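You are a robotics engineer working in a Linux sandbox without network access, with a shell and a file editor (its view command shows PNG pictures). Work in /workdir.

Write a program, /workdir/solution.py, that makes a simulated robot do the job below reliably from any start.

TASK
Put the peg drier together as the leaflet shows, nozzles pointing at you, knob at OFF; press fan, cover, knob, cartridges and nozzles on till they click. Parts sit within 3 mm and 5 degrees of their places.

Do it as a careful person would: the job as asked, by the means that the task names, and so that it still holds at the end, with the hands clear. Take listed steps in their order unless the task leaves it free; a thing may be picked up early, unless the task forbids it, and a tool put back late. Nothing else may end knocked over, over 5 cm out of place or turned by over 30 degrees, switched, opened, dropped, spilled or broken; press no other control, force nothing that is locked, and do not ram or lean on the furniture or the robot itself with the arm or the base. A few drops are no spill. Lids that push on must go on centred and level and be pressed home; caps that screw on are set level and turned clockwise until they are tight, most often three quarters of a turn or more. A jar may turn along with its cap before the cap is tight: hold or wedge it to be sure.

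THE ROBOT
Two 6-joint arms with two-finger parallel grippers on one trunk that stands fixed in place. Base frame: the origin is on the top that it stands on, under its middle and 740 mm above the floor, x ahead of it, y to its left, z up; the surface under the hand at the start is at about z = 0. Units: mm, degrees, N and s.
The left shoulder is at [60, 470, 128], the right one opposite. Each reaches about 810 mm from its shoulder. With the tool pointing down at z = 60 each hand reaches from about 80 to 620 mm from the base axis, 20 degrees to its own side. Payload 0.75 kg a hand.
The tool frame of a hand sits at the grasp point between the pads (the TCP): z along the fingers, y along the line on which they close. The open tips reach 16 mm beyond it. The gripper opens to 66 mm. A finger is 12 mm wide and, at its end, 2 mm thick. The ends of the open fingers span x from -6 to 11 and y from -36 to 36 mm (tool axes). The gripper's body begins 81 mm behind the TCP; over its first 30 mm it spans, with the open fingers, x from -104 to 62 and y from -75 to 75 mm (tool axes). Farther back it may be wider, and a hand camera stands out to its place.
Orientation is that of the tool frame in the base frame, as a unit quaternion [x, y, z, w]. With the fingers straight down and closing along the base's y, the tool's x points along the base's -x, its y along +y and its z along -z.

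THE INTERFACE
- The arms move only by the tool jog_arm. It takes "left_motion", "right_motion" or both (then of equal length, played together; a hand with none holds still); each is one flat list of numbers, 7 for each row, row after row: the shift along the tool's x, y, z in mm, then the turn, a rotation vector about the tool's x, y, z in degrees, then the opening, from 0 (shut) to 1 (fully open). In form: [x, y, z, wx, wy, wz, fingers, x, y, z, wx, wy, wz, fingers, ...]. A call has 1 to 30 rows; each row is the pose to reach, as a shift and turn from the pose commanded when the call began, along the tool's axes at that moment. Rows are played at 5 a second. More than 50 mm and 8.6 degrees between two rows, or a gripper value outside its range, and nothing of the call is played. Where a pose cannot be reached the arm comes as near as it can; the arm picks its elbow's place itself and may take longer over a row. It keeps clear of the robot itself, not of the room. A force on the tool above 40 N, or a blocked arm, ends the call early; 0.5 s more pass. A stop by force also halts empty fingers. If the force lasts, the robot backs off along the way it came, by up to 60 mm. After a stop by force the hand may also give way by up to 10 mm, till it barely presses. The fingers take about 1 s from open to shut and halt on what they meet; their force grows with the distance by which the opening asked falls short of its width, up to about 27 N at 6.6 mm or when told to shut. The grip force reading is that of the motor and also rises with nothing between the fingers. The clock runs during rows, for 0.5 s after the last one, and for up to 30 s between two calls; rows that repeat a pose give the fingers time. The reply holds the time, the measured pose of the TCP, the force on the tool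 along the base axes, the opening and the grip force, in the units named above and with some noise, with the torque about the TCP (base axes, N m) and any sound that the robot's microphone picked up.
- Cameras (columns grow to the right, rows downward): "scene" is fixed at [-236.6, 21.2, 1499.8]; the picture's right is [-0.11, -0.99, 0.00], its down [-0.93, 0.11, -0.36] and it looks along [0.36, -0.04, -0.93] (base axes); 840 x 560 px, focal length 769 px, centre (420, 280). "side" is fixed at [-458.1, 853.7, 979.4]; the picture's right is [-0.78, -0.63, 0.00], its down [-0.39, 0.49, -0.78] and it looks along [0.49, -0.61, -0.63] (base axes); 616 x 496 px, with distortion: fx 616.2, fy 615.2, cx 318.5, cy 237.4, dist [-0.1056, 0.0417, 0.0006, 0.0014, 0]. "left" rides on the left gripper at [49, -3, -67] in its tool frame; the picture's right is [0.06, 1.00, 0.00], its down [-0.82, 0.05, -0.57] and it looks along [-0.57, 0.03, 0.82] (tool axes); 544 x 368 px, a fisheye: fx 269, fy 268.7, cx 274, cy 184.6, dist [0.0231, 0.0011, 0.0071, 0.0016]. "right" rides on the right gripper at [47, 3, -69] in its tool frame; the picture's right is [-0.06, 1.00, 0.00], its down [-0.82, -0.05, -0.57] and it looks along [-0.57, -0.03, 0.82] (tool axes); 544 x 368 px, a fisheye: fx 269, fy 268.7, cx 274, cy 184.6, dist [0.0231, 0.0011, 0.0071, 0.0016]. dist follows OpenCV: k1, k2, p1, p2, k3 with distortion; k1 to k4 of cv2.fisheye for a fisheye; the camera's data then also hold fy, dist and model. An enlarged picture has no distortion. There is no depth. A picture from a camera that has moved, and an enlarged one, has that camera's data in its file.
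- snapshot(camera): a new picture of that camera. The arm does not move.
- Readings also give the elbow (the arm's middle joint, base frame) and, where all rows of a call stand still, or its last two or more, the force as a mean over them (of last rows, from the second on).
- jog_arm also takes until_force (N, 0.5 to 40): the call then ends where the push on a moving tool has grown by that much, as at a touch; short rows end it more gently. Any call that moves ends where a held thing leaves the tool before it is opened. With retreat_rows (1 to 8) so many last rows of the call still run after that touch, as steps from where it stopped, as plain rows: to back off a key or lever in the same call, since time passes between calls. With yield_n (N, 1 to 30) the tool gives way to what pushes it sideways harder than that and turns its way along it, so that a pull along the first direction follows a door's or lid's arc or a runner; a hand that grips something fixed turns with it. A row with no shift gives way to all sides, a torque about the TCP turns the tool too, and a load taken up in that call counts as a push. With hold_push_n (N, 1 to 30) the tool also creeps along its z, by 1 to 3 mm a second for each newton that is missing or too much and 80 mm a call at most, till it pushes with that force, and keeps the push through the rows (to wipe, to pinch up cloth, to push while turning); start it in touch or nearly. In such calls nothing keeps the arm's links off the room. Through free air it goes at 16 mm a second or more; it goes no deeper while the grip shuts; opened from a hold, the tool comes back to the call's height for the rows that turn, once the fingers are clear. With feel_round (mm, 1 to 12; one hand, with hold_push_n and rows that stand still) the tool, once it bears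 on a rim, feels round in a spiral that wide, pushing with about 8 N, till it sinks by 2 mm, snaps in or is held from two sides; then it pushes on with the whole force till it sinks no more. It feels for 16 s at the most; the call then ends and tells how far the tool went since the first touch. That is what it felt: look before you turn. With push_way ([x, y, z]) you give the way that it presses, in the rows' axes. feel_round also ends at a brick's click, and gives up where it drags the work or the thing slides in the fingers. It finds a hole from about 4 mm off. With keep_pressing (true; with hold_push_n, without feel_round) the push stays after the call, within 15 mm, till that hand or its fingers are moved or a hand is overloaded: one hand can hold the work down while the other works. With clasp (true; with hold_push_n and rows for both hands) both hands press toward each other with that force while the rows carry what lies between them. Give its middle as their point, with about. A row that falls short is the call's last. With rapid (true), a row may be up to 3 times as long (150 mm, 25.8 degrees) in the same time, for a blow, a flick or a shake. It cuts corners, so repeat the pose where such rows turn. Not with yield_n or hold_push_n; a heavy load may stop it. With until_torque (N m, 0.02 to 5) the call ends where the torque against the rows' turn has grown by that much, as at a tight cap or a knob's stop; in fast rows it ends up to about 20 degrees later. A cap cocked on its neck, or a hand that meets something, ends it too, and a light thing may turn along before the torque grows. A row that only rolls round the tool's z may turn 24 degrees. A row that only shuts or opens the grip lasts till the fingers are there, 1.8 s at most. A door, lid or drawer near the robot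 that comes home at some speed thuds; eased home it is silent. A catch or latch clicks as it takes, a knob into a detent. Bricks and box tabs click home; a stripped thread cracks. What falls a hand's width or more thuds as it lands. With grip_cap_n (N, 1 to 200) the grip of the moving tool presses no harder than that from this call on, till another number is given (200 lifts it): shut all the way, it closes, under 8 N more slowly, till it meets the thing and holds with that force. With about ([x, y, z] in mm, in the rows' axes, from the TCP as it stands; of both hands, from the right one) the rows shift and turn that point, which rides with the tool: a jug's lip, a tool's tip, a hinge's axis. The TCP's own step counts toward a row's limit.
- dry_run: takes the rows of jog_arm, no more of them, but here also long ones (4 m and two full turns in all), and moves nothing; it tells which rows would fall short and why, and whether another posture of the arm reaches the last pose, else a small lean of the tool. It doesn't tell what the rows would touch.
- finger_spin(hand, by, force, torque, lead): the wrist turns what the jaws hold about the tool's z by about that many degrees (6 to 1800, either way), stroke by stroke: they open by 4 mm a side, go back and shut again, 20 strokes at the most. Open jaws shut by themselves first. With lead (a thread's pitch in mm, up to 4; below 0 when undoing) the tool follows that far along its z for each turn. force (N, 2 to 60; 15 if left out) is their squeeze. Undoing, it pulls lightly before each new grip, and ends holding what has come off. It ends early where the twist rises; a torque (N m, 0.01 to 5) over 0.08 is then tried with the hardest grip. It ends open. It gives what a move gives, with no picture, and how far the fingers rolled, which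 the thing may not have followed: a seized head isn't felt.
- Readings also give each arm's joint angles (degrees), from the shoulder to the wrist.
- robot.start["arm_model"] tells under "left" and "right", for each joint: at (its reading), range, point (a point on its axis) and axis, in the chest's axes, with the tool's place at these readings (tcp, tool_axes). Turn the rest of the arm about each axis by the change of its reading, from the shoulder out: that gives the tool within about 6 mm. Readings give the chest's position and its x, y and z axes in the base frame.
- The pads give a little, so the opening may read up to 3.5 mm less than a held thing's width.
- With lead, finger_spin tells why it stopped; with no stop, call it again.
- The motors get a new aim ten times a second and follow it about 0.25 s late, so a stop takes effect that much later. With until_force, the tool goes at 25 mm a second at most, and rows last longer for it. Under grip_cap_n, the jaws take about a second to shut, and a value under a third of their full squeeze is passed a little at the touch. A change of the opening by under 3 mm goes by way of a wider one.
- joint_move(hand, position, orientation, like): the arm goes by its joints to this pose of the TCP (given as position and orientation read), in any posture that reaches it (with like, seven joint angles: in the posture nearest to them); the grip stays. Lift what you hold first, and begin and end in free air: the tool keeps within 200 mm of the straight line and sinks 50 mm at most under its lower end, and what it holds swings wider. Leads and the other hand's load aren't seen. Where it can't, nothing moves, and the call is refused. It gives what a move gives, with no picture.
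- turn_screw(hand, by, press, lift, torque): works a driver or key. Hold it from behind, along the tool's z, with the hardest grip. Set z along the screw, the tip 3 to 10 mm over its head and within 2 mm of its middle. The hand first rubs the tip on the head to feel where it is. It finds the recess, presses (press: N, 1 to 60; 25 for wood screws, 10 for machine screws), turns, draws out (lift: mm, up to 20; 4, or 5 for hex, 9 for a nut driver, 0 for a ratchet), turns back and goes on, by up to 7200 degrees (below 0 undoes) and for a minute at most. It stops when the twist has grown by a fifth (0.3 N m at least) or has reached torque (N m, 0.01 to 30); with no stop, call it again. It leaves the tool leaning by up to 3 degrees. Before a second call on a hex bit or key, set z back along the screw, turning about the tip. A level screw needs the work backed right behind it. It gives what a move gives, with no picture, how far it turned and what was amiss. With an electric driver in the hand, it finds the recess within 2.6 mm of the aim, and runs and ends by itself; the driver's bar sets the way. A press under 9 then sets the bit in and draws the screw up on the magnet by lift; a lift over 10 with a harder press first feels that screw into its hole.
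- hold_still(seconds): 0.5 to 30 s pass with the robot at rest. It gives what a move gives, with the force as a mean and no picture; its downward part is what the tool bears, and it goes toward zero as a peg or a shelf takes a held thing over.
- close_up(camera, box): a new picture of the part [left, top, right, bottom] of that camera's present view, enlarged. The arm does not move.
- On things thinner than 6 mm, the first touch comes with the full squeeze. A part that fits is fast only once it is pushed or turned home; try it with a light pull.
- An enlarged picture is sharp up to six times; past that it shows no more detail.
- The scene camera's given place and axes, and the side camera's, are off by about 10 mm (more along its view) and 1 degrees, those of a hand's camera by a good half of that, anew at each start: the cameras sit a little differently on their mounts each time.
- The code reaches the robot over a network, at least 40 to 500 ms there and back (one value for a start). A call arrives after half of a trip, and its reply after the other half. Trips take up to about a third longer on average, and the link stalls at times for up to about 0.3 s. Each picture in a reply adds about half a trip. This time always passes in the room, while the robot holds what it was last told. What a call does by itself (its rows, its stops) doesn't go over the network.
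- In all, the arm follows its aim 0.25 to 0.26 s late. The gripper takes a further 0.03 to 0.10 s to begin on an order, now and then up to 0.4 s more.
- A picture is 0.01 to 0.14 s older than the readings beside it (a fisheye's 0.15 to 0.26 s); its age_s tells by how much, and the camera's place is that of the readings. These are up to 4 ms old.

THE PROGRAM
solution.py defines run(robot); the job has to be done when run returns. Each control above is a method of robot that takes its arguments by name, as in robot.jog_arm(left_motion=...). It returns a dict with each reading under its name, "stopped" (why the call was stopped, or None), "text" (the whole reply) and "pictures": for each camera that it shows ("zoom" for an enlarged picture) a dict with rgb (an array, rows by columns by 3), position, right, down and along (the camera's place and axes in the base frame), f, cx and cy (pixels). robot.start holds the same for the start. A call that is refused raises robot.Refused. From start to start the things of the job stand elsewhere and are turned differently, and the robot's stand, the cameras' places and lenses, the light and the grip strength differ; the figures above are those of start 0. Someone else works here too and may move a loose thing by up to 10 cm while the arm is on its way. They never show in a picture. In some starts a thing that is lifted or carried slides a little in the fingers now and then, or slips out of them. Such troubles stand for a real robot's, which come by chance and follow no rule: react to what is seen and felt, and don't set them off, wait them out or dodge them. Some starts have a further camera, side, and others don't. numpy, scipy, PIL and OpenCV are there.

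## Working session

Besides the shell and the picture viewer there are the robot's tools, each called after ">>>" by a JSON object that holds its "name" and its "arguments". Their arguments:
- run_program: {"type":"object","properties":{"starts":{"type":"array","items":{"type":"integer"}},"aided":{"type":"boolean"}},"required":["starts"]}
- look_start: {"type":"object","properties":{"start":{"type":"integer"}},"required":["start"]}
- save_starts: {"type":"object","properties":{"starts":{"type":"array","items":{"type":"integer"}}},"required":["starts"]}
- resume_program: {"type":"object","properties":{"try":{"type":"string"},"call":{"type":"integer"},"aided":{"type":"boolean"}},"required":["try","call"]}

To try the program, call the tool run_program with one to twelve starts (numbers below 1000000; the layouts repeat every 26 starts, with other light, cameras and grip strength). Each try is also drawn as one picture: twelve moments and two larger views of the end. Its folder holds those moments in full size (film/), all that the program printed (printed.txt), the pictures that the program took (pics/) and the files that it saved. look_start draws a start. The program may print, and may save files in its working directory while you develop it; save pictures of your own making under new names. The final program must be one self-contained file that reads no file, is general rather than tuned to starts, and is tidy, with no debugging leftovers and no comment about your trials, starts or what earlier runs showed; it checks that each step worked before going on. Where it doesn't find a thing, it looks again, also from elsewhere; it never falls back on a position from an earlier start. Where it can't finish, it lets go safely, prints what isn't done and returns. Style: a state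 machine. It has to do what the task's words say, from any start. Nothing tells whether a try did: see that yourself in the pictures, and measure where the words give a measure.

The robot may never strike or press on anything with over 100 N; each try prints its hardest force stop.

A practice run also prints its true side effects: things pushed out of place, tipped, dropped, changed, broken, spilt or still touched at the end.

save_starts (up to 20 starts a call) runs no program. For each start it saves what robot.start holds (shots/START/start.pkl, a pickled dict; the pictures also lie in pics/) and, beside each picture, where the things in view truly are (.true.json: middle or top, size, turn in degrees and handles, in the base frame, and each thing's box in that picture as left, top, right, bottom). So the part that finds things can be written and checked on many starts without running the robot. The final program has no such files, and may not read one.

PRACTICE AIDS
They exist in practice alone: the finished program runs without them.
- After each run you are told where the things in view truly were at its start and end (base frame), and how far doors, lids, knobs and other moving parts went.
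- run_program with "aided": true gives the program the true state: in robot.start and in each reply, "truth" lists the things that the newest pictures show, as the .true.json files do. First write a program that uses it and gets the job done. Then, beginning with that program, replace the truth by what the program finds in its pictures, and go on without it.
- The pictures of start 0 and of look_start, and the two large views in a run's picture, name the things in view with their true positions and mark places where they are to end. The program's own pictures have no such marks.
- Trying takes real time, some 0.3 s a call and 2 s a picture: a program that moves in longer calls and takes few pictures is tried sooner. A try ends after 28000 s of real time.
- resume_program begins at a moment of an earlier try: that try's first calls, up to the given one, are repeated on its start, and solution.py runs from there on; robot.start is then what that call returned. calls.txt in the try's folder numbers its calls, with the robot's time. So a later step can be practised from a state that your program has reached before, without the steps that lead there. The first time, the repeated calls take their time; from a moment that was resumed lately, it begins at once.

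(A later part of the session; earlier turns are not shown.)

```bash
cd /workdir && cat src/h_job.py
```

```text
# ---------------------------------------------------------------- the job

UP = np.array([0, 0, 1.0])
PAD_POINT = np.array([0, 0, PAD])
MOST_SETBACKS = 40
MOST_MOVES = 90


class State(Enum):
    CALIBRATE = auto()
    SURVEY = auto()
    SEARCH = auto()
    PLAN = auto()
    TURN_BASE = auto()
    EXAMINE = auto()
    APPROACH = auto()
    PICK = auto()
    SET_DOWN = auto()
    LINE_UP = auto()
    ENTER = auto()
    PRESS = auto()
    CHECK = auto()
    RECOVER = auto()
    INSPECT = auto()
    GIVE_UP = auto()
    DONE = auto()


def halo(points, border):
    """The points, pushed out from their middle by a border."""
    return points + border * unit(points - (points.min(0) + points.max(0)) / 2)


def likeliest_offset(misses):
    """Where an opening most likely lies, given the offsets at which a part stood on its rim."""
    grid = np.array(list(product(np.arange(-3.6, 3.7, 0.3), repeat=2)))
    belief = np.exp(-norm(grid) / 0.8)
    for miss in misses:
        belief *= 1 - 0.92 * np.exp(-(norm(grid - miss) / 0.9) ** 4)
    return grid[(np.exp(-(norm(grid[:, None] - grid) / 0.8) ** 2) @ belief).argmax()]


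class Job:
    """The state machine: each state is the method of its name, and gives the next state."""

    def __init__(self, robot):
        self.robot, self.world = robot, World()
        self.arms = [Arm(robot, side) for side in SHOULDERS]
        self.planner = Planner(self.world, self.arms)
        self.rough_room = TRUNK + [CLUTTER]
        self.scene_error = np.eye(4)
        self.calibrated = False
        self.move, self.stroke, self.goal = NO_MOVE, None, None
        self.setbacks = self.moves = self.line_ups = self.searches = 0

    def run(self):
        state = State.CALIBRATE
        while state is not State.DONE:
            try:
                state = getattr(self, state.name.lower())()
            except (Setback, self.robot.Refused) as trouble:
                print(f"{state.name}: {trouble}")
                self.setbacks += 1
                state = State.RECOVER if self.setbacks < MOST_SETBACKS else State.GIVE_UP

    # -------- moving and looking

    def obstacles(self, arm):
        others = [solid for other in self.arms if other is not arm for solid in other.solids()]
        return (self.rough_room or self.world.obstacles()) + others

    def travel(self, arm, joints):
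        arm.travel(joints, self.obstacles(arm))

    def stow(self, but=None):
        for arm in sorted(self.arms, key=lambda arm: -arm.tool[Z, 3]):
            if arm is not but and np.abs(arm.joints - STOWED).max() > 5:
                self.travel(arm, STOWED)

    def overview(self):
        self.stow()
        view = scene_view(self.robot)
        view.pose, view.screens = self.scene_error @ view.pose, [solid for arm in self.arms for solid in arm.solids()]
        return view

    def look(self, arm, points, subject):
        """A picture from the hand's camera, in which all things but the subject may block the sight."""
        view = arm.look(points)
        view.screens += self.world.things([subject])
        if arm.held and arm.held is not subject:
            view.screens += arm.carried.solids()
        return view

    def sight(self, arm, thing):
        """Measures a resting part with the hand's camera; forgets it if it is not there."""
        view, model = self.look(arm, halo(thing.corners, 22), thing), thing.model
        guesses = [thing.pose]
        if view.pose[Z, Z] < -0.4:
            turns = turn(Z, np.arange(-16, 17, 8.0) if model.period or not thing.upright else [0])
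            guesses += search(view, model, shift(*thing.middle) @ turns @ shift(*-thing.middle) @ thing.pose, 20)[:1]
        pose, agreement = best_of(fit([view], model, guess, play_of(thing), 4, tries=6) for guess in guesses)
        if agreement < 0.55 or likeness(view, Thing(model, pose)) < 0.4:
            self.world.forget(thing)
            raise Setback(f"the {model.name} is not where it was")
        thing.pose, thing.examined = pose, True

    def measure_held(self, arm):
        """Measures how the part sits between the fingers, searching widely if it has slid."""
        model = arm.held.model
        if arm.opening < HOLDS[model].widths.min() - 8:
            raise Setback(f"the {model.name} slipped out")
        agreement = self.fit_held(arm, 10, [(0, 0)], [1.5, 2, 1.5, 1, 4, 3], 4)
        if agreement < 0.8:
            grasp, slips = arm.grasp, product(range(-36, 37, 9), np.array([0, -0.1, 0.1, -0.2, 0.2]) * model.height)
            self.fit_held(arm, 35, slips, [6, 2, 6, 1, 8, 6], 8)
            better = self.fit_held(arm, 10, [(0, 0)], [3, 2, 3, 1, 4, 3], 4)
            arm.grasp, agreement = best_of([(grasp, agreement + 0.08), (arm.grasp, better)])
        if agreement < 0.55:
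            raise Setback(f"the {model.name} does not show in the hand")

    def fit_held(self, arm, border, slips, spread, reach):
        """Fits the held part to a new picture, starting from each slip: a turn in the pads and a slide along it."""
        view = arm.look(halo(arm.carried.corners, border))
        pad = arm.tool @ shift(z=PAD)
        guesses = [pad @ turn(Y, angle) @ inv(pad) @ arm.carried.pose @ shift(z=slide) for angle, slide in slips]
        pose, agreement = best_of(fit([view], arm.held.model, guess, spread, reach, pad, 1 + 5 // len(guesses))
                                  for guess in guesses)
        arm.grasp = inv(arm.tool) @ pose
        return agreement

    def measure_base(self, arm, point):
        """The base's pose as the hand's camera sees it round a point."""
        base, pivot = self.world.base, shift(point[X], point[Y], DECK)
        view = self.look(arm, np.vstack([carry(pivot, ring(115)), point + ring(40)]), base)
        pose, agreement = fit([view], BASE, base.pose, [3, 3, 0.4, 0.2, 0.2, 0.8], 4, pivot)
        if agreement < 0.75:
            pose, agreement = best_of([(pose, agreement + 0.1),
                                       fit([view], BASE, base.pose, [15, 15, 0.4, 0.2, 0.2, 5], 14, pivot, 15)])
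        if agreement < 0.65:
            raise Setback("the base is not where it was")
        if norm(motion_of(inv(base.pose) @ pose) * [1, 1, 0, 0, 0, 2]) > 4:
            base.pose = level(pose, DECK)
        return pose

    def measure_seat(self, arm, seat):
        """The base's pose, bent so that the seat's opening lies where the hand's camera sees it."""
        world = self.world
        spot = world.base.pose @ shift(*place_of(seat.pose)[:2])
        mouth = shift(z=seat.pose[Z, 3] + seat.entry) @ spot
        if seat.model not in (TUBE, NOZZLE):
            return self.measure_base(arm, place_of(mouth))
        model, guess, tilt = (COLLAR, spot, 0.1) if seat.model is TUBE else (TUBE, shift(z=-20) @ spot, 0.6)
        view = arm.look(carry(mouth, np.vstack([ring(40, 10), ring(40, -30)])))
        view.screens += arm.carried.solids() + solids_of(
            thing for thing in world.seated if norm((thing.middle - place_of(spot))[:2]) > 55)
        pose, agreement = fit([view], model, guess, [4, 4, 0.3, tilt, tilt, 0.1], 6, mouth, 12)
        if agreement < 0.55:
            raise Setback(f"the seat for the {seat.model.name} is not where it was")
        return pose @ inv(guess) @ world.base.pose

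    def height(self):
        """How far the held part is above its seat."""
        return self.move.arm.carried.pose[Z, 3] - self.goal[Z, 3]

    def offset(self):
        """How far the held part is beside its seat."""
        return (place_of(self.move.arm.carried.pose) - place_of(self.goal))[:2]

    def tool_for(self, height, offset=(0, 0)):
        """The tool's pose that holds the part so far above and beside its goal."""
        return shift(*offset, height) @ self.goal @ inv(self.move.arm.grasp)

    def touch_down(self, arm, height):
        """Lowers the held part in small steps till it bears on something near this height, or is well past it."""
        stalls = 0
        while self.height() > height - 5 and stalls < (2 if self.height() < height + 4 else 4):
            before = self.height()
            arm.lower(1.5)
            stalls = stalls + 1 if before - self.height() < 0.5 else 0

    def let_go(self, arm):
        hold = HOLDS[arm.held.model]
        arm.relax()
        arm.set_grip(hold.opening)
        self.drop_claim(arm)
        arm.line(arm.tool @ shift(z=-hold.back), 9)

    def drop_claim(self, arm):
        arm.held, self.world.in_hand = None, None

    # -------- states: finding out

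    def calibrate(self):
        """Finds the base, and corrects both arms and the scene camera by looking at it."""
        world, sightings = self.world, {}
        for arm in self.arms:
            arm.take_aim()
        view = self.overview()
        seen = find_base(view)
        world.base.pose = level(seen, DECK)
        world.find_fixtures(view)
        self.rough_room = TRUNK + [CLUTTER] + [solid.grown(25) for solid in world.walls() + world.leaflet.solids()]
        for arm in self.arms:
            self.stow(but=arm)
            for joints in calibration_postures(arm, place_of(world.base.pose), self.obstacles(arm)):
                self.travel(arm, joints)
                close = arm.look(world.base.corners)
                radius = 70 if len(sightings.get(arm, ())) < 2 else 30
                guess = search(close, BASE, world.base.pose @ turn(Z, np.arange(-10, 11, 2.0)), radius)[0]
                pose, agreement = fit([close], BASE, guess, [20, 20, 20, 5, 5, 5], 10, tries=10)
                if agreement > 0.6:
                    sightings.setdefault(arm, []).append((arm.joints - arm.offsets, inv(close.pose) @ pose))
                    misfits = adjust(sightings, world.base)
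        if min(len(sightings.get(arm, ())) for arm in self.arms) < 5 or np.sort(misfits)[-2] > 2.5:
            raise Setback("the sightings of the base do not agree")
        self.scene_error = world.base.pose @ inv(seen) @ self.scene_error
        self.calibrated = True
        return State.SURVEY

    def survey(self):
        """Finds everything from above."""
        world, view = self.world, self.overview()
        world.follow_base(view)
        if self.rough_room:
            world.find_fixtures(view)
        world.review(view)
        world.find_parts(view)
        return State.SEARCH

    def search(self):
        """Looks over the table with the hands' cameras for the parts that the scene camera does not show."""
        world = self.world
        self.rough_room = world.obstacles() + [CLUTTER]
        places = [place_of(world.base.pose)] + [np.array([x, y, 0.0]) for y in (-420, -140, 140, 420) for x in (130, 380, 590)]
        for place in [thing.middle for thing in world.refuted[-1:]] + places:
            if not any(world.missing(model) > 0 for model in HOLDS):
                break
            for arm in sorted(self.arms, key=lambda arm: norm(place_of(arm.foot) - place)):
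                self.stow(but=arm)
                postures, leans = viewpoints(arm, place, 400 - 40 * (self.searches % 3), self.obstacles(arm))
                if len(postures):
                    self.travel(arm, postures[(leans + 0.1 * norm(postures - arm.joints)).argmin()])
                    world.find_parts(arm.look(place + ring(230)))
                    break
        self.searches += 1
        self.rough_room = None
        return State.PLAN

    def plan(self):
        """Chooses what to do next."""
        world, self.moves, self.line_ups = self.world, self.moves + 1, 0
        step = next((step for step in world.steps if not all(seat.filled for seat in step)), None)
        if self.moves > MOST_MOVES:
            return State.GIVE_UP
        if world.in_hand:
            self.move = self.planner.put_away(self.move)
            return State.GIVE_UP if self.move is NO_MOVE else State.SET_DOWN
        if abs(wrap(yaw_of(world.base.pose) - FACING)) > (8 if self.stroke and not world.seated else 20):
            move, self.stroke = self.planner.next_for_base()
            if move is None:
                return State.TURN_BASE
        elif step is None:
            return State.INSPECT
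        else:
            move = self.planner.next_move(step)
        if move is NO_MOVE:
            self.setbacks += MOST_SETBACKS // 8
            for thing in [thing for thing in world.loose if thing.model is step[0].model]:
                world.forget(thing)
            raise Setback(f"no {step[0].model.name} can be brought to its place")
        self.move = move
        self.stow(but=move.arm)
        return State.APPROACH if move.thing.upright or move.thing.examined else State.EXAMINE

    def examine(self):
        """Finds out from two sides how a part lies."""
        arm, thing, views = self.move.arm, self.move.thing, []
        postures = viewpoints(arm, thing.middle, 190 + thing.model.radius, self.obstacles(arm), 15)[0]
        ways, last = unit(place_of(arm.tool_at(postures) @ arm.camera) - thing.middle), UP
        for apart in (0.0, 0.6) if len(postures) else ():
            chosen = (200 * np.abs(norm(ways - last) - apart) + 0.2 * norm(postures - arm.joints)).argmin()
            self.travel(arm, postures[chosen])
            views, last = views + [self.look(arm, thing.middle + ring(thing.model.radius + 45), thing)], ways[chosen]
        if views:
            guesses = [thing] + [guess for view in views for _, guess in
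                                 self.world.explanations(view, thing.model, view.pixels(thing.middle), [])]
            pose, agreement = best_of(fit(views, thing.model, guess.pose, [8, 8, 6, 6, 6, 10], 4, tries=2) for guess in guesses)
            if agreement * max(likeness(view, Thing(thing.model, pose)) for view in views) < 0.45:
                self.world.forget(thing)
                raise Setback(f"the {thing.model.name} is not where it was")
            thing.pose = squared(thing.model, pose)
        thing.examined = True
        return State.PLAN

    # -------- states: handling

    def turn_base(self):
        """Sets the shut fingers of both hands in two sockets, and takes the base along its path."""
        path, tools = self.stroke
        self.stow(but=self.arms[0])
        for arm in self.arms:
            arm.set_grip(0)
            self.travel(arm, arm.solve(tools[arm][0]))
            pin = self.measure_base(arm, place_of(tools[arm][1])) @ inv(path[0]) @ tools[arm][1]
            if norm(place_of(pin) - place_of(tools[arm][1])) > 20:
                raise Setback("the base is not where it was")
            arm.line(shift(z=28) @ pin, 10)
            arm.home_in(shift(z=11) @ pin, PAD_POINT, -UP, 1.0)
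            arm.ease(pin, PAD_POINT)
            if arm.miss(pin, PAD_POINT)[Z] > 4:
                raise Setback("the fingers missed the socket")
        postures = {arm: arm.solve(shift(z=max(arm.tool[Z, 3] - tools[arm][1, Z, 3], 0)) @ tools[arm][1:-1])
                    for arm in self.arms}
        leads = {arm: arm.command - arm.joints for arm in self.arms}
        for index in [*range(len(path)), -1, -1]:
            jog_together({arm: np.linspace(arm.command, postures[arm][index] + leads[arm], 4)[1:] for arm in self.arms})
            for arm in self.arms:
                leads[arm] += 0.5 * (postures[arm][index] - arm.joints)
        self.world.base.pose = path[-1]
        for arm in self.arms:
            arm.relax()
        for arm in self.arms:
            arm.line(shift(z=50) @ arm.tool, 8)
        return State.SURVEY

    def approach(self):
        """Brings the open hand before the part and looks at it."""
        arm, thing = self.move.arm, self.move.thing
        hold, planned = HOLDS[thing.model], thing.pose
        arm.grip = hold.opening / FULL_OPENING
        self.travel(arm, arm.solve(planned @ hold.grasps[self.move.choice] @ shift(z=-hold.back)))
        self.sight(arm, thing)
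        return State.PICK if norm(motion_of(inv(planned) @ thing.pose)) < 12 else State.PLAN

    def pick(self):
        arm, thing, choice = self.move.arm, self.move.thing, self.move.choice
        hold = HOLDS[thing.model]
        tool = thing.pose @ hold.grasps[choice]
        self.planner.failures.append((arm, tool))
        arm.line(tool @ shift(z=-36), 10)
        arm.home_in(tool @ shift(z=-16), PAD_POINT, tool[:3, Z], 1.0)
        arm.ease(tool @ shift(z=-8), PAD_POINT)
        arm.ease(tool, PAD_POINT)
        arm.set_grip(0)
        if abs(arm.opening + 1.5 - hold.widths[choice[1]]) > 4:
            thing.examined = False
            raise Setback(f"the fingers did not shut on the {thing.model.name}")
        pad = shift(z=PAD)
        slip = motion_of(inv(arm.tool @ pad) @ tool @ pad) * [1, 0, 1, 0, 1, np.isfinite(hold.widths).all()]
        arm.grasp = pad @ pose_of(slip) @ inv(pad) @ inv(hold.grasps[choice])
        arm.held = self.world.in_hand = thing
        self.world.loose.remove(thing)
        arm.line(shift(z=45) @ arm.tool, 8)
        self.planner.failures.pop()
        return State.LINE_UP if self.move.seat else State.SET_DOWN

    def set_down(self):
        arm, thing, self.goal = self.move.arm, self.move.thing, self.move.goal
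        self.planner.failures.append((arm, self.tool_for(0)))
        self.travel(arm, arm.solve(self.tool_for(40)))
        with suppress(Setback):
            self.measure_held(arm)
        arm.line(self.tool_for(14), 9)
        arm.ease(self.tool_for(5), place_of(arm.grasp))
        self.touch_down(arm, 0)
        thing.pose = shift(*self.offset()) @ self.goal
        self.world.loose.append(thing)
        self.let_go(arm)
        self.sight(arm, thing)
        self.planner.failures.pop()
        return State.PLAN

    def line_up(self):
        """Holds the part beside its seat and measures the one against the other."""
        arm, seat, world = self.move.arm, self.move.seat, self.world
        self.goal, self.line_ups = world.base.pose @ self.move.goal, self.line_ups + 1
        if self.line_ups == 1:
            self.planner.failures.append((arm, self.tool_for(0)))
        if self.line_ups > 3:
            raise Setback(f"the {seat.model.name} does not go home")
        self.travel(arm, self.peek(arm, seat))
        self.measure_held(arm)
        self.goal = self.measure_seat(arm, seat) @ self.move.goal
        arm.line(self.tool_for(seat.entry + 22), 10)
        return State.ENTER

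    def peek(self, arm, seat):
        """A posture over the seat, so far aside that the camera sees past the part."""
        offsets = np.vstack([ring(distance, count=12)[:, :2] for distance in (20, 35, 50)] + [(0, 0)])
        tools = np.array([self.tool_for(seat.entry + 30, offset) for offset in offsets])
        joints = arm.solve(tools)
        joints, tools, offsets = (each[slack(joints) > -2] for each in (joints, tools, offsets))
        if not len(joints):
            raise Setback(f"the {arm.side} arm cannot reach the seat")
        gaps = arm.gaps(joints, self.obstacles(arm), load=arm.load(), limit=12)
        rim = carry(self.goal, ring(16, seat.entry))
        blocking = [solid.at(inv(arm.tool)) for solid in arm.fingers() + arm.carried.solids()]
        shown = [arm.sees(carry(inv(tool), rim), blocking).mean() for tool in tools]
        return joints[(gaps / 6 + shown - norm(offsets) / 150).argmax()]

    def enter(self):
        """Lowers the part into the seat's opening, trying beside it where it stands on the rim."""
        arm, entry, misses = self.move.arm, self.move.seat.entry, []
        arm.clicked = False
        for _ in range(2 + 2 * self.line_ups):
            offset = likeliest_offset(misses)
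            arm.ease(self.tool_for(entry + 16, offset), place_of(arm.grasp))
            if misses:
                self.measure_held(arm)
            arm.home_in(self.tool_for(entry, offset), place_of(arm.grasp), -UP, 0.35)
            self.touch_down(arm, entry)
            if self.height() < entry - 3 or arm.clicked:
                return State.PRESS
            misses.append(self.offset())
        arm.line(self.tool_for(entry + 30), 8)
        return State.LINE_UP

    def press(self):
        """Pushes the part down, harder where it does not give, till it clicks or is home."""
        arm, seat, force = self.move.arm, self.move.seat, 0
        point = place_of(arm.grasp)
        while force < (28 if seat.clicks else 14) and not arm.clicked:
            before = self.height()
            arm.press(self.tool_for(before - 3.5, self.offset()), point, force)
            if before - self.height() < 1:
                if not seat.clicks and force and self.height() < seat.slack:
                    break
                force += 5
        if not arm.clicked and self.height() > seat.slack:
            arm.line(self.tool_for(seat.entry + 30, self.offset()), 6)
            return State.LINE_UP
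        return State.CHECK

    def check(self):
        """Lets go of the part and measures how it sits."""
        arm, thing, seat, home = self.move.arm, self.move.thing, self.move.seat, self.goal
        self.let_go(arm)
        view = self.look(arm, halo(carry(home, seat.model.corners), 14), None)
        thing.pose, agreement = best_of(fit([view], seat.model, shift(z=height) @ home, [2, 2, 1, 2, 2, 4], 4, home, 6)
                                        for height in (0, seat.entry))
        error = motion_of(inv(home) @ thing.pose)
        seat.filled = bool(arm.clicked or agreement > 0.5 and abs(error[Z]) < seat.slack and norm(error[3:5]) < 4)
        if not seat.filled:
            self.world.loose.append(thing)
            raise Setback(f"the {seat.model.name} does not sit in its place")
        self.planner.failures.pop()
        return State.PLAN

    # -------- states: recovering and ending

    def recover(self):
        """Takes each hand back from whatever it touches."""
        for arm in self.arms:
            arm.relax()
            if arm.held and arm.opening < HOLDS[arm.held.model].widths.min() - 8:
                self.drop_claim(arm)
            if not arm.held and arm.grip == 0 and arm.opening > 5:
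                arm.set_grip(arm.opening + 15)
            if not self.rough_room:
                arm.back_off(self.obstacles(arm))
        return State.SURVEY if self.calibrated else State.CALIBRATE

    def inspect(self):
        """Takes the hands clear."""
        self.stow()
        print("The drier is put together.")
        return State.DONE

    def give_up(self):
        """Sets down what is held, takes the hands clear and tells what is not done."""
        for action in (self.recover, self.free_hand, self.stow):
            with suppress(Setback, self.robot.Refused):
                action()
        print("Not done:", ", ".join(seat.model.name for seat in self.world.seats if not seat.filled) or "turning the base")
        return State.DONE

    def free_hand(self):
        if self.world.in_hand:
            self.move = self.planner.put_away(self.move)
            if self.move is not NO_MOVE:
                self.set_down()


def run(robot):
    Job(robot).run()
```

```bash
cd /workdir && cat src/e_survey.py src/g_calibration.py
```

```text
# ---------------------------------------------------------------- finding things

TRUNK = [lathe((30, 0), (30, 620)), block((-200, 60), (-105, 105), (590, 760))]
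FEET = [lathe((58, 0), (58, 30))] + [
    solid.at(shift(x, y)) for x, y, _ in SHOULDERS.values()
    for solid in (lathe((105, 0), (105, 22)), lathe((80, 0), (80, 175)), block((-200, 0), (-50, 50), (0, 75)))]
FLOOR = block((-900, 1500), (-1200, 1500), (-60, -2))
WALLS = [block((400, 900), (-1200, 1500), (0, 1500)), block((-1200, 900), (-1000, -600), (0, 1500)),
         block((-900, 900), (640, 1500), (0, 300))]
CLUTTER = block((-300, 900), (-900, 1500), (-60, 170))


def find_fixture(view, model, place, yaws, radius):
    """The pose of a large thing that stands within a radius of the place, turned by one of the angles."""
    coarse = view.part(np.array([(0, 0), view.size]), 0, 1 / 3)
    guesses = search(view, model, shift(*place) @ turn(Z, yaws), radius, view.screens)[:4]
    pose, agreement = best_of(fit([coarse], model, guess, [10, 10, 0.3, 0.2, 0.2, 2], 8, tries=2) for guess in guesses)
    if agreement < 0.35:
        raise Setback(f"the {model.name} was not found")
    return level(pose, place[Z])


def find_base(view):
    """The base's pose as the view shows it; the white labels round the knob's pin tell its front."""
    guess = find_fixture(view, BASE, (320, 0, DECK), np.arange(0, 180, 3.0), 300)
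    spots = np.vstack([LABELS + step for step in product(range(-6, 7, 2), range(-4, 5, 2), [0])])
    guess = max(guess @ turn(Z, np.array([0, 180])),
                key=lambda pose: sample(view.channel("bright"), view.pixels(carry(pose, spots))[None]).mean())
    return fit([view], BASE, guess, [10, 10, 20, 0.3, 0.3, 3], 4)[0]


def clues(view, shade):
    """The pixels that may belong to a part which shows in this shade."""
    if shade in HUES:
        return view.channel(shade) > 0.15
    slope = norm(np.dstack(np.gradient(view.channel("bright"))))
    return cv2.morphologyEx(np.uint8(slope > 0.03), cv2.MORPH_CLOSE, np.ones((9, 9))) & view.known > 0


def likeness(view, thing):
    """How far the picture shows a part's outline, and its colour within, from 0 to 1."""
    points = outline(view, thing.model, thing.pose)[0]
    inside = view.silhouette(thing.solids()) & (view.known > 0)
    if not (len(points) and inside.any()):
        return 0.0
    shown = np.mean(view.shows(points) & ~view.hidden(points, view.screens, 1.5))
    if thing.model.shade in HUES:
        coloured = clues(view, thing.model.shade)[inside]
    else:
        coloured = (view.rgb[inside].mean(1) > 0.6) == (thing.model is TUBE)
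    return np.sqrt(shown) * min(1.0, coloured.mean() / 0.6)


def play_of(thing, rise=1.5):
    """How far a resting part may be off a guess, along and about upright axes."""
    if thing.upright:
        return [8, 8, rise, 0.4, 0.4, 10 if thing.model.period else 0.1]
    return [8, 8, rise, 4, 4, 10]


def squared(model, pose):
    """The pose of a round part that lies or leans, spun so that its y axis is level."""
    if model.period or tilt_of(pose) < 10:
        return pose
    return pose @ turn(Z, np.degrees(np.arctan2(-pose[Z, Y], -pose[Z, X])))


class World:
    """What stands where."""

    def __init__(self):
        self.table, self.leaflet, self.rack, self.base = (Thing(model, None) for model in (TABLE, LEAFLET, RACK, BASE))
        self.steps, self.loose, self.refuted, self.in_hand = leaflet_steps(), [], [], None
        self.seats = [seat for step in self.steps for seat in step]

    def at_seat(self, seat):
        return Thing(seat.model, self.base.pose @ seat.pose)

    @property
    def seated(self):
        return [self.at_seat(seat) for seat in self.seats if seat.filled]

    def missing(self, model):
        wanted = sum(seat.model is model and not seat.filled for seat in self.seats)
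        return wanted - sum(thing.model is model for thing in filter(None, [*self.loose, self.in_hand]))

    def forget(self, thing):
        self.loose.remove(thing)
        self.refuted.append(thing)

    def walls(self):
        return [wall.at(self.table.pose) for wall in WALLS]

    def fixtures(self):
        return self.walls() + TRUNK + FEET + solids_of([self.leaflet, self.rack])

    def things(self, without=()):
        return solids_of(thing for thing in [self.base] + self.loose + self.seated if thing not in without)

    def obstacles(self, without=()):
        return [FLOOR] + self.fixtures() + self.things(without)

    def find_fixtures(self, view):
        arms = view.screens
        self.leaflet.pose = find_fixture(view, LEAFLET, (520, 0, 0), np.arange(-120, -59, 2.0), 200)
        self.rack.pose = find_fixture(view, RACK, (400, -300, 0), np.arange(0, 360, 4.0), 300)
        view.screens = arms + self.leaflet.solids() + FEET
        self.table.pose = find_fixture(view, TABLE, (320, -25, 0), np.arange(-3, 3.1, 0.5), 150)
        view.screens = arms

    def follow_base(self, view):
        """Finds the base anew unless it still stands where it stood."""
        pose, agreement = self.fit_base(view, self.base.pose)
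        if agreement < 0.85:
            found = level(find_base(view), DECK)
            guesses = [found, found @ turn(Z, 180)] if self.seated else [found]
            pose, agreement = best_of([(pose, agreement)] + [self.fit_base(view, guess) for guess in guesses])
        if norm(motion_of(inv(self.base.pose) @ pose)) > 3:
            self.base.pose = level(pose, DECK)

    def fit_base(self, view, guess):
        arms = view.screens
        view.screens = arms + solids_of(Thing(seat.model, guess @ seat.pose) for seat in self.seats if seat.filled)
        found = fit([view], BASE, guess, [5, 5, 0.3, 0.1, 0.1, 2], 5)
        view.screens = arms
        return found

    def review(self, view):
        """Keeps the loose parts that the view hides, and those that it shows where a hand's camera saw them."""
        arms, kept = view.screens, []
        for thing in self.loose:
            view.screens = arms + TRUNK + self.leaflet.solids() + FEET + self.things([thing, self.base])
            near = view.part(view.pixels(thing.corners).clip(0, view.size), 30)
            points = carry(thing.pose, thing.model.beads[:, :3])
            pose, agreement = fit([near], thing.model, thing.pose, [4, 4, 0.3, 0.3, 0.3, 2], 6)
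            hidden = np.mean(near.hidden(points, near.screens, 10) | ~near.shows(points)) > 0.5
            if hidden or thing.examined and agreement * likeness(near, Thing(thing.model, pose)) > 0.4:
                kept.append(thing)
        self.loose, view.screens = kept, arms

    def floor_at(self, place):
        """The height of what a part would stand on there."""
        trays = solids_of(thing for thing in self.seated if thing.model is TRAY)
        tops = [solid for solid in self.rack.solids()[:2] + self.base.solids()[:1] + trays
                if solid.heights(np.append(place[:2], solid.high[Z] - 3)).max() < 0]
        return max([solid.high[Z] for solid in tops], default=0.0)

    def onto_floor(self, view, model, pose):
        """The pose slid along the line of sight till the part rests on what is under it."""
        middle, corners = carry(pose, [model.middle])[0], carry(pose, model.corners)
        lowest = corners[:, Z].min()
        foot = corners[corners[:, Z] < lowest + 3].mean(0)
        for floor in (DECK + TRAY.height, DECK, 32, 8, 0):
            slide = view.point_at(view.pixels(middle), floor + middle[Z] - lowest) - middle
            if floor == 0 or abs(self.floor_at(foot + slide) - floor) < 3:
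                return shift(*slide) @ pose

    def explanations(self, view, model, pixel, blanks):
        """Yields the ways in which a part of this kind could rest at the pixel, each after its merit."""
        for index, rest in enumerate(model.rests):
            turns = turn(Z, np.arange(0, 360 if index else model.period + 1e-6, np.clip(500 / model.radius, 6, 15)))
            place = view.point_at(pixel, carry(rest, [model.middle])[0, Z])
            for guess in search(view, model, shift(*place[:2]) @ turns @ rest, model.radius + 8, blanks)[:3]:
                thing = Thing(model, search(view, model, self.onto_floor(view, model, guess)[None], 12, blanks)[0])
                near = view.part(view.pixels(thing.corners).clip(0, view.size), 30, 0.75)
                thing.pose, agreement = fit([near], model, thing.pose, play_of(thing, 6), 3, tries=2)
                merit = agreement * likeness(near, thing) * (1 if index == 0 else 0.9 if model.height > 35 else 0.6)
                thing.pose = squared(model, self.onto_floor(view, model, thing.pose))
                doubts = sum(other.model is model and norm(other.middle - thing.middle) < 12 for other in self.refuted)
                yield merit * 0.75 ** doubts, thing

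    def find_parts(self, view):
        """Looks for the parts that are not yet accounted for, and adds them to the loose ones."""
        room = view.silhouette([block((-390, 390), (-588, 588), (-1, 0)).at(self.table.pose)])
        scale = view.scale_at(view.point_at(view.size / 2, 0))
        arms, size = view.screens, int(16 / scale) | 1
        for shade, anywhere in [(hue, True) for hue in ("teal", "green", "red", "orange")] + [("any", False), ("any", True)]:
            known = solids_of(self.loose + [thing for thing in self.seated if thing.model is not TRAY or shade == "teal"])
            backdrop = self.leaflet.solids() + arms + FEET * (shade == "any")
            backdrop += [] if anywhere else solids_of([self.base, self.rack])
            mask = clues(view, shade) & room & ~view.silhouette(backdrop + known, 5 / scale)
            for _ in range(16):
                models = [model for model in HOLDS if model.shade == shade and self.missing(model) > 0]
                _, density, _, pixel = cv2.minMaxLoc(cv2.blur(np.float32(mask), (size, size)))
                if density < 0.3 or not models:
                    break
                view.screens = arms + known
                options = [option for model in models for option in self.explanations(view, model, pixel, known)]
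                merit, thing = max(options, key=lambda option: option[0])
                if merit > 0.45:
                    self.loose.append(thing)
                    known += thing.solids()
                    mask &= ~view.silhouette(thing.solids(), 6 / scale)
                else:
                    mask &= cv2.circle(np.ones(mask.shape, np.uint8), pixel, int(22 / scale), 0, -1) > 0
        view.screens = arms


# ---------------------------------------------------------------- calibration against the base

def calibration_postures(arm, target, solids, count=7):
    """Postures that see the target and differ from one another as much as they can."""
    options = np.vstack([viewpoints(arm, target, distance, solids, 29)[0] for distance in (260, 320)])
    options = options[(slack(options) > 12) & (np.abs(options[:, 3]) < 70)]
    if len(options) < count:
        raise Setback(f"the {arm.side} arm cannot look at the base")
    chosen = [np.median(options, 0)]
    for _ in range(count):
        chosen += [options[norm((options[:, None] - np.array(chosen)) * [2, 2, 1, 1, 1.5, 0.5]).min(1).argmax()]]
    return sorted(chosen[1:], key=lambda joints: joints[5])


def adjust(sightings, base):
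    """Corrects the arms and the base's pose till the sightings agree; gives the misfit of each in mm.

    `sightings` holds for each arm a list of its joint readings, each with the base's pose as the camera saw it.
    """
    start = base.pose

    def misfits(values):
        base.pose, errors = start @ shift(*values[:2]) @ turn(Z, values[2]), []
        for (arm, seen), (offsets, mount, foot) in zip(sightings.items(), values[3:].reshape(-1, 3, 6)):
            arm.offsets, arm.mount, arm.foot = offsets, pose_of(mount), arm.nominal @ pose_of(foot)
            joints, poses = map(np.array, zip(*seen))
            errors += [motion_of(inv(base.pose) @ arm.tool_at(joints + offsets) @ arm.camera @ poses)]
        return np.vstack(errors) * [1, 1, 1, 3.5, 3.5, 3.5]

    spread = np.array([40, 40, 6] + [2, 2, 2, 2, 2, 2, 5, 5, 7, 0.6, 0.6, 0.6, 4, 4, 2, 0.3, 0.3, 0.01] * len(sightings))
    best = least_squares(lambda values: np.append(misfits(values) / 0.35, values / spread), np.zeros(len(spread)),
                         loss="soft_l1", x_scale=spread, max_nfev=25)
    return norm(misfits(best.x))
```

```bash
cd /workdir && cat src/f_plan.py
```

```text
# ---------------------------------------------------------------- planning

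HEADINGS = np.arange(0, 360, 15.0)
LEANS = (-90, -75, -60, -48, -35, -25, -12, 0, 12, 25, 35, 48, 60, 75, 90)
FACING = -90.0


class Hold:
    """The ways to grip one kind of part: a row for each place of the pads and lean, a column for each heading.

    `widths` gives the part's width between the pads at the headings that suit it, or at any.
    """

    def __init__(self, model, places, widths, best_lean=0.0):
        self.model = model
        rows = np.array([(*place, lean, rank) for rank, place in enumerate(places) for lean in LEANS])
        aside, height, self.leans, rank = rows.T[..., None]
        self.grasps = turn(Z, HEADINGS) @ shift(aside, 0, height) @ turn(Y, 180 + self.leans) @ shift(z=-PAD)
        self.widths = np.array([widths.get(heading % 180, widths.get("any", np.inf)) for heading in HEADINGS])
        self.opening = min(max(widths.values()) + 15, FULL_OPENING)
        self.back = max(60, model.height - height.min() + 30)
        self.costs = np.minimum(((self.leans - best_lean) / 30) ** 2, 3) + rank.clip(0, 1) + np.where(np.isinf(self.widths), np.inf, 0)
        beads = np.vstack([hand_beads(self.opening), [48, 0, -68, 30]])
        way_in = self.grasps[:, :, None] @ shift(z=np.array([0, -15, -30, -50]))
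        self.costs[clearance(carry(way_in, beads[:, :3]), beads[:, 3], model.solids, 10).min(2) < 2.5] = np.inf

    def turned(self, costs, angle):
        """The costs of the grasps once the part is turned by the angle."""
        return np.roll(costs, -round(angle / 15), axis=1)

    def over_turns(self, costs):
        """The least cost of each grasp over the turns that leave the part looking the same, and that turn."""
        angles = np.arange(0, 360, self.model.period or 15)
        options = np.array([self.turned(costs, angle) for angle in angles])
        return options.min(0), angles[options.argmin(0)]


HOLDS = {hold.model: hold for hold in (
    Hold(FAN, [(0, 23)], {"any": 14}),
    Hold(FILTER, [(0, 18)], {"any": 51}),
    Hold(COVER, [(0, 16)], {"any": 59}),
    Hold(CARTRIDGE, [(0, 28)], {90: 18, 0: 30}),
    Hold(KNOB, [(0, 11)], {"any": 32}),
    Hold(TRAY, [(0, 10), (25, 10), (-25, 10)], {90: 58}),
    Hold(TUBE, [(0, 120), (0, 85), (0, 50)], {"any": 30}, -10),
    Hold(NOZZLE, [(0, 25)], {"any": 34}, -10),
)}


@dataclass
class Move:
    """One arm takes a part, with one of its Hold's grasps, to a pose on the table or in a seat."""
    cost: float
    arm: Arm = None
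    thing: Thing = None
    choice: tuple = None
    goal: np.ndarray = None
    seat: Seat = None


NO_MOVE = Move(np.inf)


def cheapest(moves):
    return min([NO_MOVE, *moves], key=lambda move: move.cost)


def least(costs):
    """The least of the costs, and its row and column."""
    return costs.min(), np.unravel_index(costs.argmin(), costs.shape)


def strain(joints):
    """A cost for postures near a joint's limit or at full stretch."""
    return np.where(slack(joints) > 0, 4 / (slack(joints).clip(0) + 2) + ((55 - joints[..., 2]).clip(0) / 14) ** 2, np.inf)


def viewpoints(arm, target, distance, solids, room=25):
    """Clear postures from which the hand's camera sees the target, above the fingers, at that distance."""
    lean, heading, spin = np.array([(0, 0, spin) for spin in range(0, 360, 30)]
                                   + list(product((16, 32, 45), range(0, 360, 45), range(0, 360, 30)))).T
    sights = shift(*target) @ turn(Z, heading) @ turn(Y, 180 + lean) @ turn(Z, spin) @ shift(z=-distance)
    joints = arm.solve(sights @ inv(arm.camera @ turn(X, 12)))
    good = slack(joints) > 5
    if good.any():
        good[good] = arm.gaps(joints[good], solids, load=arm.load()) > room
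    return joints[good], lean[good]


class Planner:
    """Chooses which arm takes which part where, and how the base is turned."""

    def __init__(self, world, arms):
        self.world, self.arms = world, arms
        self.failures = []

    def costs(self, arm, model, pose, solids, lift=40.0, among=True):
        """For each grasp of a part at this pose, how awkward it is to reach, leave and lift from there."""
        hold = HOLDS[model]
        tools = pose @ hold.grasps
        joints = arm.solve(np.stack([tools, tools @ shift(z=-25), tools @ shift(z=-hold.back), shift(z=lift) @ tools], 2))
        costs = strain(joints).max(2)
        costs[(np.ptp(joints, axis=2).max(-1) > 60) | ~np.asarray(among)] = np.inf
        possible = np.isfinite(costs)
        if possible.any():
            gaps = arm.gaps(joints[possible], solids, hold.opening, limit=16).min(1)
            costs[possible] += np.where(gaps > 1.5, 16 / gaps.clip(1) - 1, np.inf)
        for tool in (tool for failed, tool in self.failures if failed is arm):
            apart = motion_of(inv(tool) @ tools.reshape(-1, 4, 4)).reshape(*costs.shape, 6)
            costs += 6 * np.exp(-(norm(apart) / 40) ** 2)
        return costs

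    def pick_costs(self, arm, thing, without=()):
        own = HOLDS[thing.model].costs
        return own + self.costs(arm, thing.model, thing.pose, self.world.obstacles([thing, *without]), among=np.isfinite(own))

    def seat_costs(self, arm, seat, solids):
        hold, well = HOLDS[seat.model], 9 * (seat.model is FAN)
        pose = shift(z=well) @ self.world.at_seat(seat).pose
        return hold.over_turns(self.costs(arm, seat.model, pose, solids, seat.entry + 30) + (hold.leans / 35) ** 4)

    def spots(self, model, arms, solids, count):
        """Roomy places on the table within the reach of all these arms, best first."""
        places = np.array(list(product(range(80, 600, 15), range(-570, 571, 15), [12.0])))
        places = places[(np.abs(carry(inv(self.world.table.pose), places)[:, :2]) < (360, 540)).all(1)]
        costs = sum(((norm(places - place_of(arm.foot)) - 400) / 200) ** 6 for arm in arms)
        places, costs = places[costs < 14], costs[costs < 14]
        gaps = clearance(places[:, None], np.array([min(model.radius, 28)]), solids, 70)
        costs, chosen = costs + np.where(gaps > 8, 100 / gaps.clip(1), np.inf), []
        while len(chosen) < count and np.isfinite(costs).any():
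            chosen += [shift(*places[costs.argmin(), :2])]
            costs[norm(places - places[costs.argmin()]) < 40] = np.inf
        return chosen

    def set_downs(self, arm, picks, onward=None, keep_out=(), without=()):
        """Yields moves that stand a part on the table; `picks` maps parts of one kind to their grasps' costs.

        `onward` is an arm that is to take the part from there, with the costs of its grasps at the seat.
        """
        picks = {thing: costs for thing, costs in picks.items() if np.isfinite(costs).any()}
        if not picks:
            return
        model = next(iter(picks)).model
        hold, arms = HOLDS[model], {arm, onward[0] if onward else arm}
        things = self.world.fixtures() + self.world.things([*without, *(picks if len(picks) == 1 else ())])
        for spot in self.spots(model, arms, things + list(keep_out), 6):
            there = {each: self.costs(each, model, spot, things + [FLOOR]) for each in arms}
            gaps = clearance(carry(spot @ turn(Z, HEADINGS), model.beads[:, :3]), model.beads[:, 3],
                             things + list(keep_out), 40)
            for angle, gap in zip(HEADINGS[gaps > 6], gaps[gaps > 6]):
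                later = (hold.costs + hold.turned(there[onward[0]], angle) + onward[1]).min() if onward else 0
                for thing, costs in picks.items():
                    cost, choice = least(costs + hold.turned(there[arm], angle))
                    yield Move(cost + later + 40 / gap, arm, thing, choice, spot @ turn(Z, angle))

    def lay_downs(self, arm, thing, picks, without=()):
        """Yields moves that lay a lying part where it is easier to stand up; `picks` are its grasps' costs."""
        model, hold = thing.model, HOLDS[thing.model]
        if thing.upright or not model.lies or np.isinf(picks).all():
            return
        rest = max(model.lies, key=lambda rest: rest[Z, :3] @ thing.pose[Z, :3])
        from_above = np.isfinite(hold.costs) & (tilt_of(rest @ hold.grasps) > 130)
        things = self.world.fixtures() + self.world.things([thing, *without])
        for spot in self.spots(model, [arm], things, 4):
            standing = self.costs(arm, model, spot, things + [FLOOR]).min(1, keepdims=True)
            for pose in spot @ turn(Z, HEADINGS[::2]) @ rest:
                gap = clearance(carry(pose, model.beads[:, :3]), model.beads[:, 3], things, 40)
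                if gap > 10:
                    there = self.costs(arm, model, pose, things + [FLOOR], among=from_above)
                    cost, choice = least(picks + there)
                    yield Move(cost + (hold.costs + there + standing).min() + 40 / gap, arm, thing, choice, pose)

    def toward(self, seat, without=()):
        """The best first move for filling a seat: straight there, or by way of the table."""
        things = [thing for thing in self.world.loose if thing.model is seat.model and thing not in without]
        picks = {arm: {thing: self.pick_costs(arm, thing, without) for thing in things} for arm in self.arms}
        places = {arm: self.seat_costs(arm, seat, self.world.obstacles(without)) for arm in self.arms}
        moves = []
        for arm, thing in product(self.arms, things):
            cost, choice = least(picks[arm][thing] + places[arm][0])
            moves += [Move(cost - 3, arm, thing, choice, seat.pose @ turn(Z, places[arm][1][choice]), seat)]
        for arm, other in product(self.arms, repeat=2):
            floor = min([costs.min() for costs in picks[arm].values()], default=np.inf) + places[other][0].min()
            if floor + 3 < cheapest(moves).cost:
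                moves += self.set_downs(arm, picks[arm], (other, places[other][0]), without=without)
        onward = min((costs + HOLDS[seat.model].costs).min() for costs, _ in places.values()) + 6
        for arm, thing in product(self.arms, things):
            if picks[arm][thing].min() + onward + 6 < cheapest(moves).cost:
                moves += [replace(move, cost=move.cost + onward)
                          for move in self.lay_downs(arm, thing, picks[arm][thing], without)]
        return cheapest(moves)

    def aside(self, thing, keep_out):
        """The best move that gets a part out of the way."""
        picks = {arm: self.pick_costs(arm, thing) for arm in self.arms}
        move = cheapest(move for arm in self.arms for move in self.set_downs(arm, {thing: picks[arm]}, keep_out=keep_out))
        if move is NO_MOVE:
            return cheapest(move for arm in self.arms for move in self.lay_downs(arm, thing, picks[arm]))
        return move

    def put_away(self, move):
        """The best way to free a hand that is in the middle of a move."""
        picks = np.full(HOLDS[move.thing.model].costs.shape, np.inf)
        picks[move.choice] = 0
        best = cheapest(self.set_downs(move.arm, {move.thing: picks}))
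        return cheapest(self.lay_downs(move.arm, move.thing, picks)) if best is NO_MOVE else best

    def hemmed_in(self, seat, step):
        """How hard a seat would be to reach if it were the last of its step."""
        others = solids_of(self.world.at_seat(other) for other in step if other is not seat)
        solids = self.world.obstacles(self.world.loose) + others
        return min((self.seat_costs(arm, seat, solids)[0] + HOLDS[seat.model].costs).min() for arm in self.arms)

    def next_move(self, step):
        """The next move of a step, which may be to shift a part that is in the way."""
        seats = [seat for seat in step if not seat.filled]
        if len(seats) > 1:
            seats.sort(key=lambda seat: -self.hemmed_in(seat, step))
        move = self.toward(seats[0])
        if move is not NO_MOVE:
            return move
        wanted = [thing for thing in self.world.loose if thing.model is seats[0].model] + [self.world.at_seat(seats[0])]
        for thing in sorted(self.world.loose, key=lambda thing: min(norm(thing.middle - near.middle) for near in wanted)):
            if self.toward(seats[0], [thing]) is not NO_MOVE:
                keep_out = [lathe((130, 0), (130, 60)).at(level(near.pose, 0)) for near in wanted + [thing]]
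                move = self.aside(thing, keep_out)
                if move is not NO_MOVE:
                    return move
        return cheapest(self.toward(seat) for seat in seats[1:])

    def base_paths(self):
        """Ways to slide the base to a free place and turn its front to the robot, best first.

        Each comes with the poses of its first stroke, the room it sweeps and the parts that stand there.
        """
        start, fixtures = self.world.base.pose, self.world.fixtures()
        rim = np.vstack([rectangle(0, 0, z, 162, 97, spacing=20)[:, :3] for z in (-50, -12)] + [BASE.solids[0].corners])
        needed, options = wrap(FACING - yaw_of(start)), []
        angles = [angle + 3 * np.sign(angle) for angle in (needed, needed - 360 * np.sign(needed)) if abs(angle) < 200]
        for x, y, angle, wait in product(range(255, 346, 15), range(-60, 91, 15), angles, (0, 3, 6)):
            turns = np.append(np.zeros(wait), np.linspace(0, angle, 8 + int(abs(angle) / 7)))
            slide = np.array([x, y, DECK]) - place_of(start)
            path = shift(*np.outer(slide, np.minimum(np.arange(len(turns)) / 7, 1))) @ start @ turn(Z, turns)
            gaps = clearance(carry(path, rim), np.zeros(1), fixtures, 15)
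            if gaps.min() < min(gaps[0] - 1, 10) or gaps[7:].min() < 10:
                continue
            swept = [BASE.solids[0].at(pose) for pose in path]
            ahead = [thing for thing in self.world.loose
                     if clearance(carry(thing.pose, thing.model.beads[:, :3]), thing.model.beads[:, 3], swept, 20) < 10]
            first = path[np.abs(turns) <= (abs(angle) / 2 if abs(angle) > 110 else 111)]
            cost = len(ahead) + np.hypot(x - 300, y + 10) / 50 + norm(slide) * (1 + wait / 3) / 100 + abs(angle) / 100
            options += [(cost, first, swept, ahead)]
        return [option[1:] for option in sorted(options, key=lambda option: option[0])]

    def pin_paths(self, path):
        """Tool poses for both arms whose shut fingers, in opposite sockets, take the base along the path."""
        lean, heading, spin = np.array([(0, 0, spin) for spin in range(0, 360, 30)]
                                       + list(product((12, 25), range(0, 360, 45), range(0, 360, 45)))).T
        hands = turn(Z, heading) @ turn(Y, 180 + lean) @ turn(Z, spin) @ shift(-3, 0, -12)
        solids, best = self.world.obstacles([self.world.base]), (np.inf, None)
        for socket in SOCKETS:
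            total, tools, others = 0.0, {}, []
            for arm, way in zip(self.arms, (1, -1)):
                tips = carry(path, [(way * socket[X], way * socket[Y], 1)])[:, 0]
                options = shift(*np.vstack([tips[0] + (0, 0, 50), tips, tips[-1] + (0, 0, 50)]).T) @ hands[:, None]
                joints = arm.solve(options)
                costs = strain(joints).max(1) + (lean / 20) ** 2
                costs[np.abs(np.diff(joints, axis=1)).max((1, 2)) > 25] = np.inf
                possible = np.isfinite(costs)
                if not possible.any():
                    break
                gaps = np.min([arm.gaps(joints[possible, k], solids + (others[k] if others else []), 0)
                               for k in range(joints.shape[1])], 0)
                costs[possible] += np.where(gaps > 8, 60 / gaps.clip(1), np.inf)
                total, tools[arm] = total + costs.min(), options[costs.argmin()]
                others = [arm.solids(posture) for posture in joints[costs.argmin()]] if np.isfinite(total) else []
            else:
                best = min(best, (total, tools), key=lambda entry: entry[0])
        return best[1]

    def next_for_base(self):
        """What to do next for turning the base: a move that clears a part away, or else the hands' paths."""
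        for path, swept, ahead in self.base_paths()[:12]:
            move = cheapest(self.aside(thing, swept) for thing in ahead[:1]) if ahead else NO_MOVE
            for thing in ahead[1:]:
                move = self.aside(thing, swept) if move is NO_MOVE else move
            if move is not NO_MOVE:
                return move, None
            tools = None if ahead else self.pin_paths(path)
            if tools:
                return None, (path, tools)
        raise Setback("there is no way to turn the base")
```

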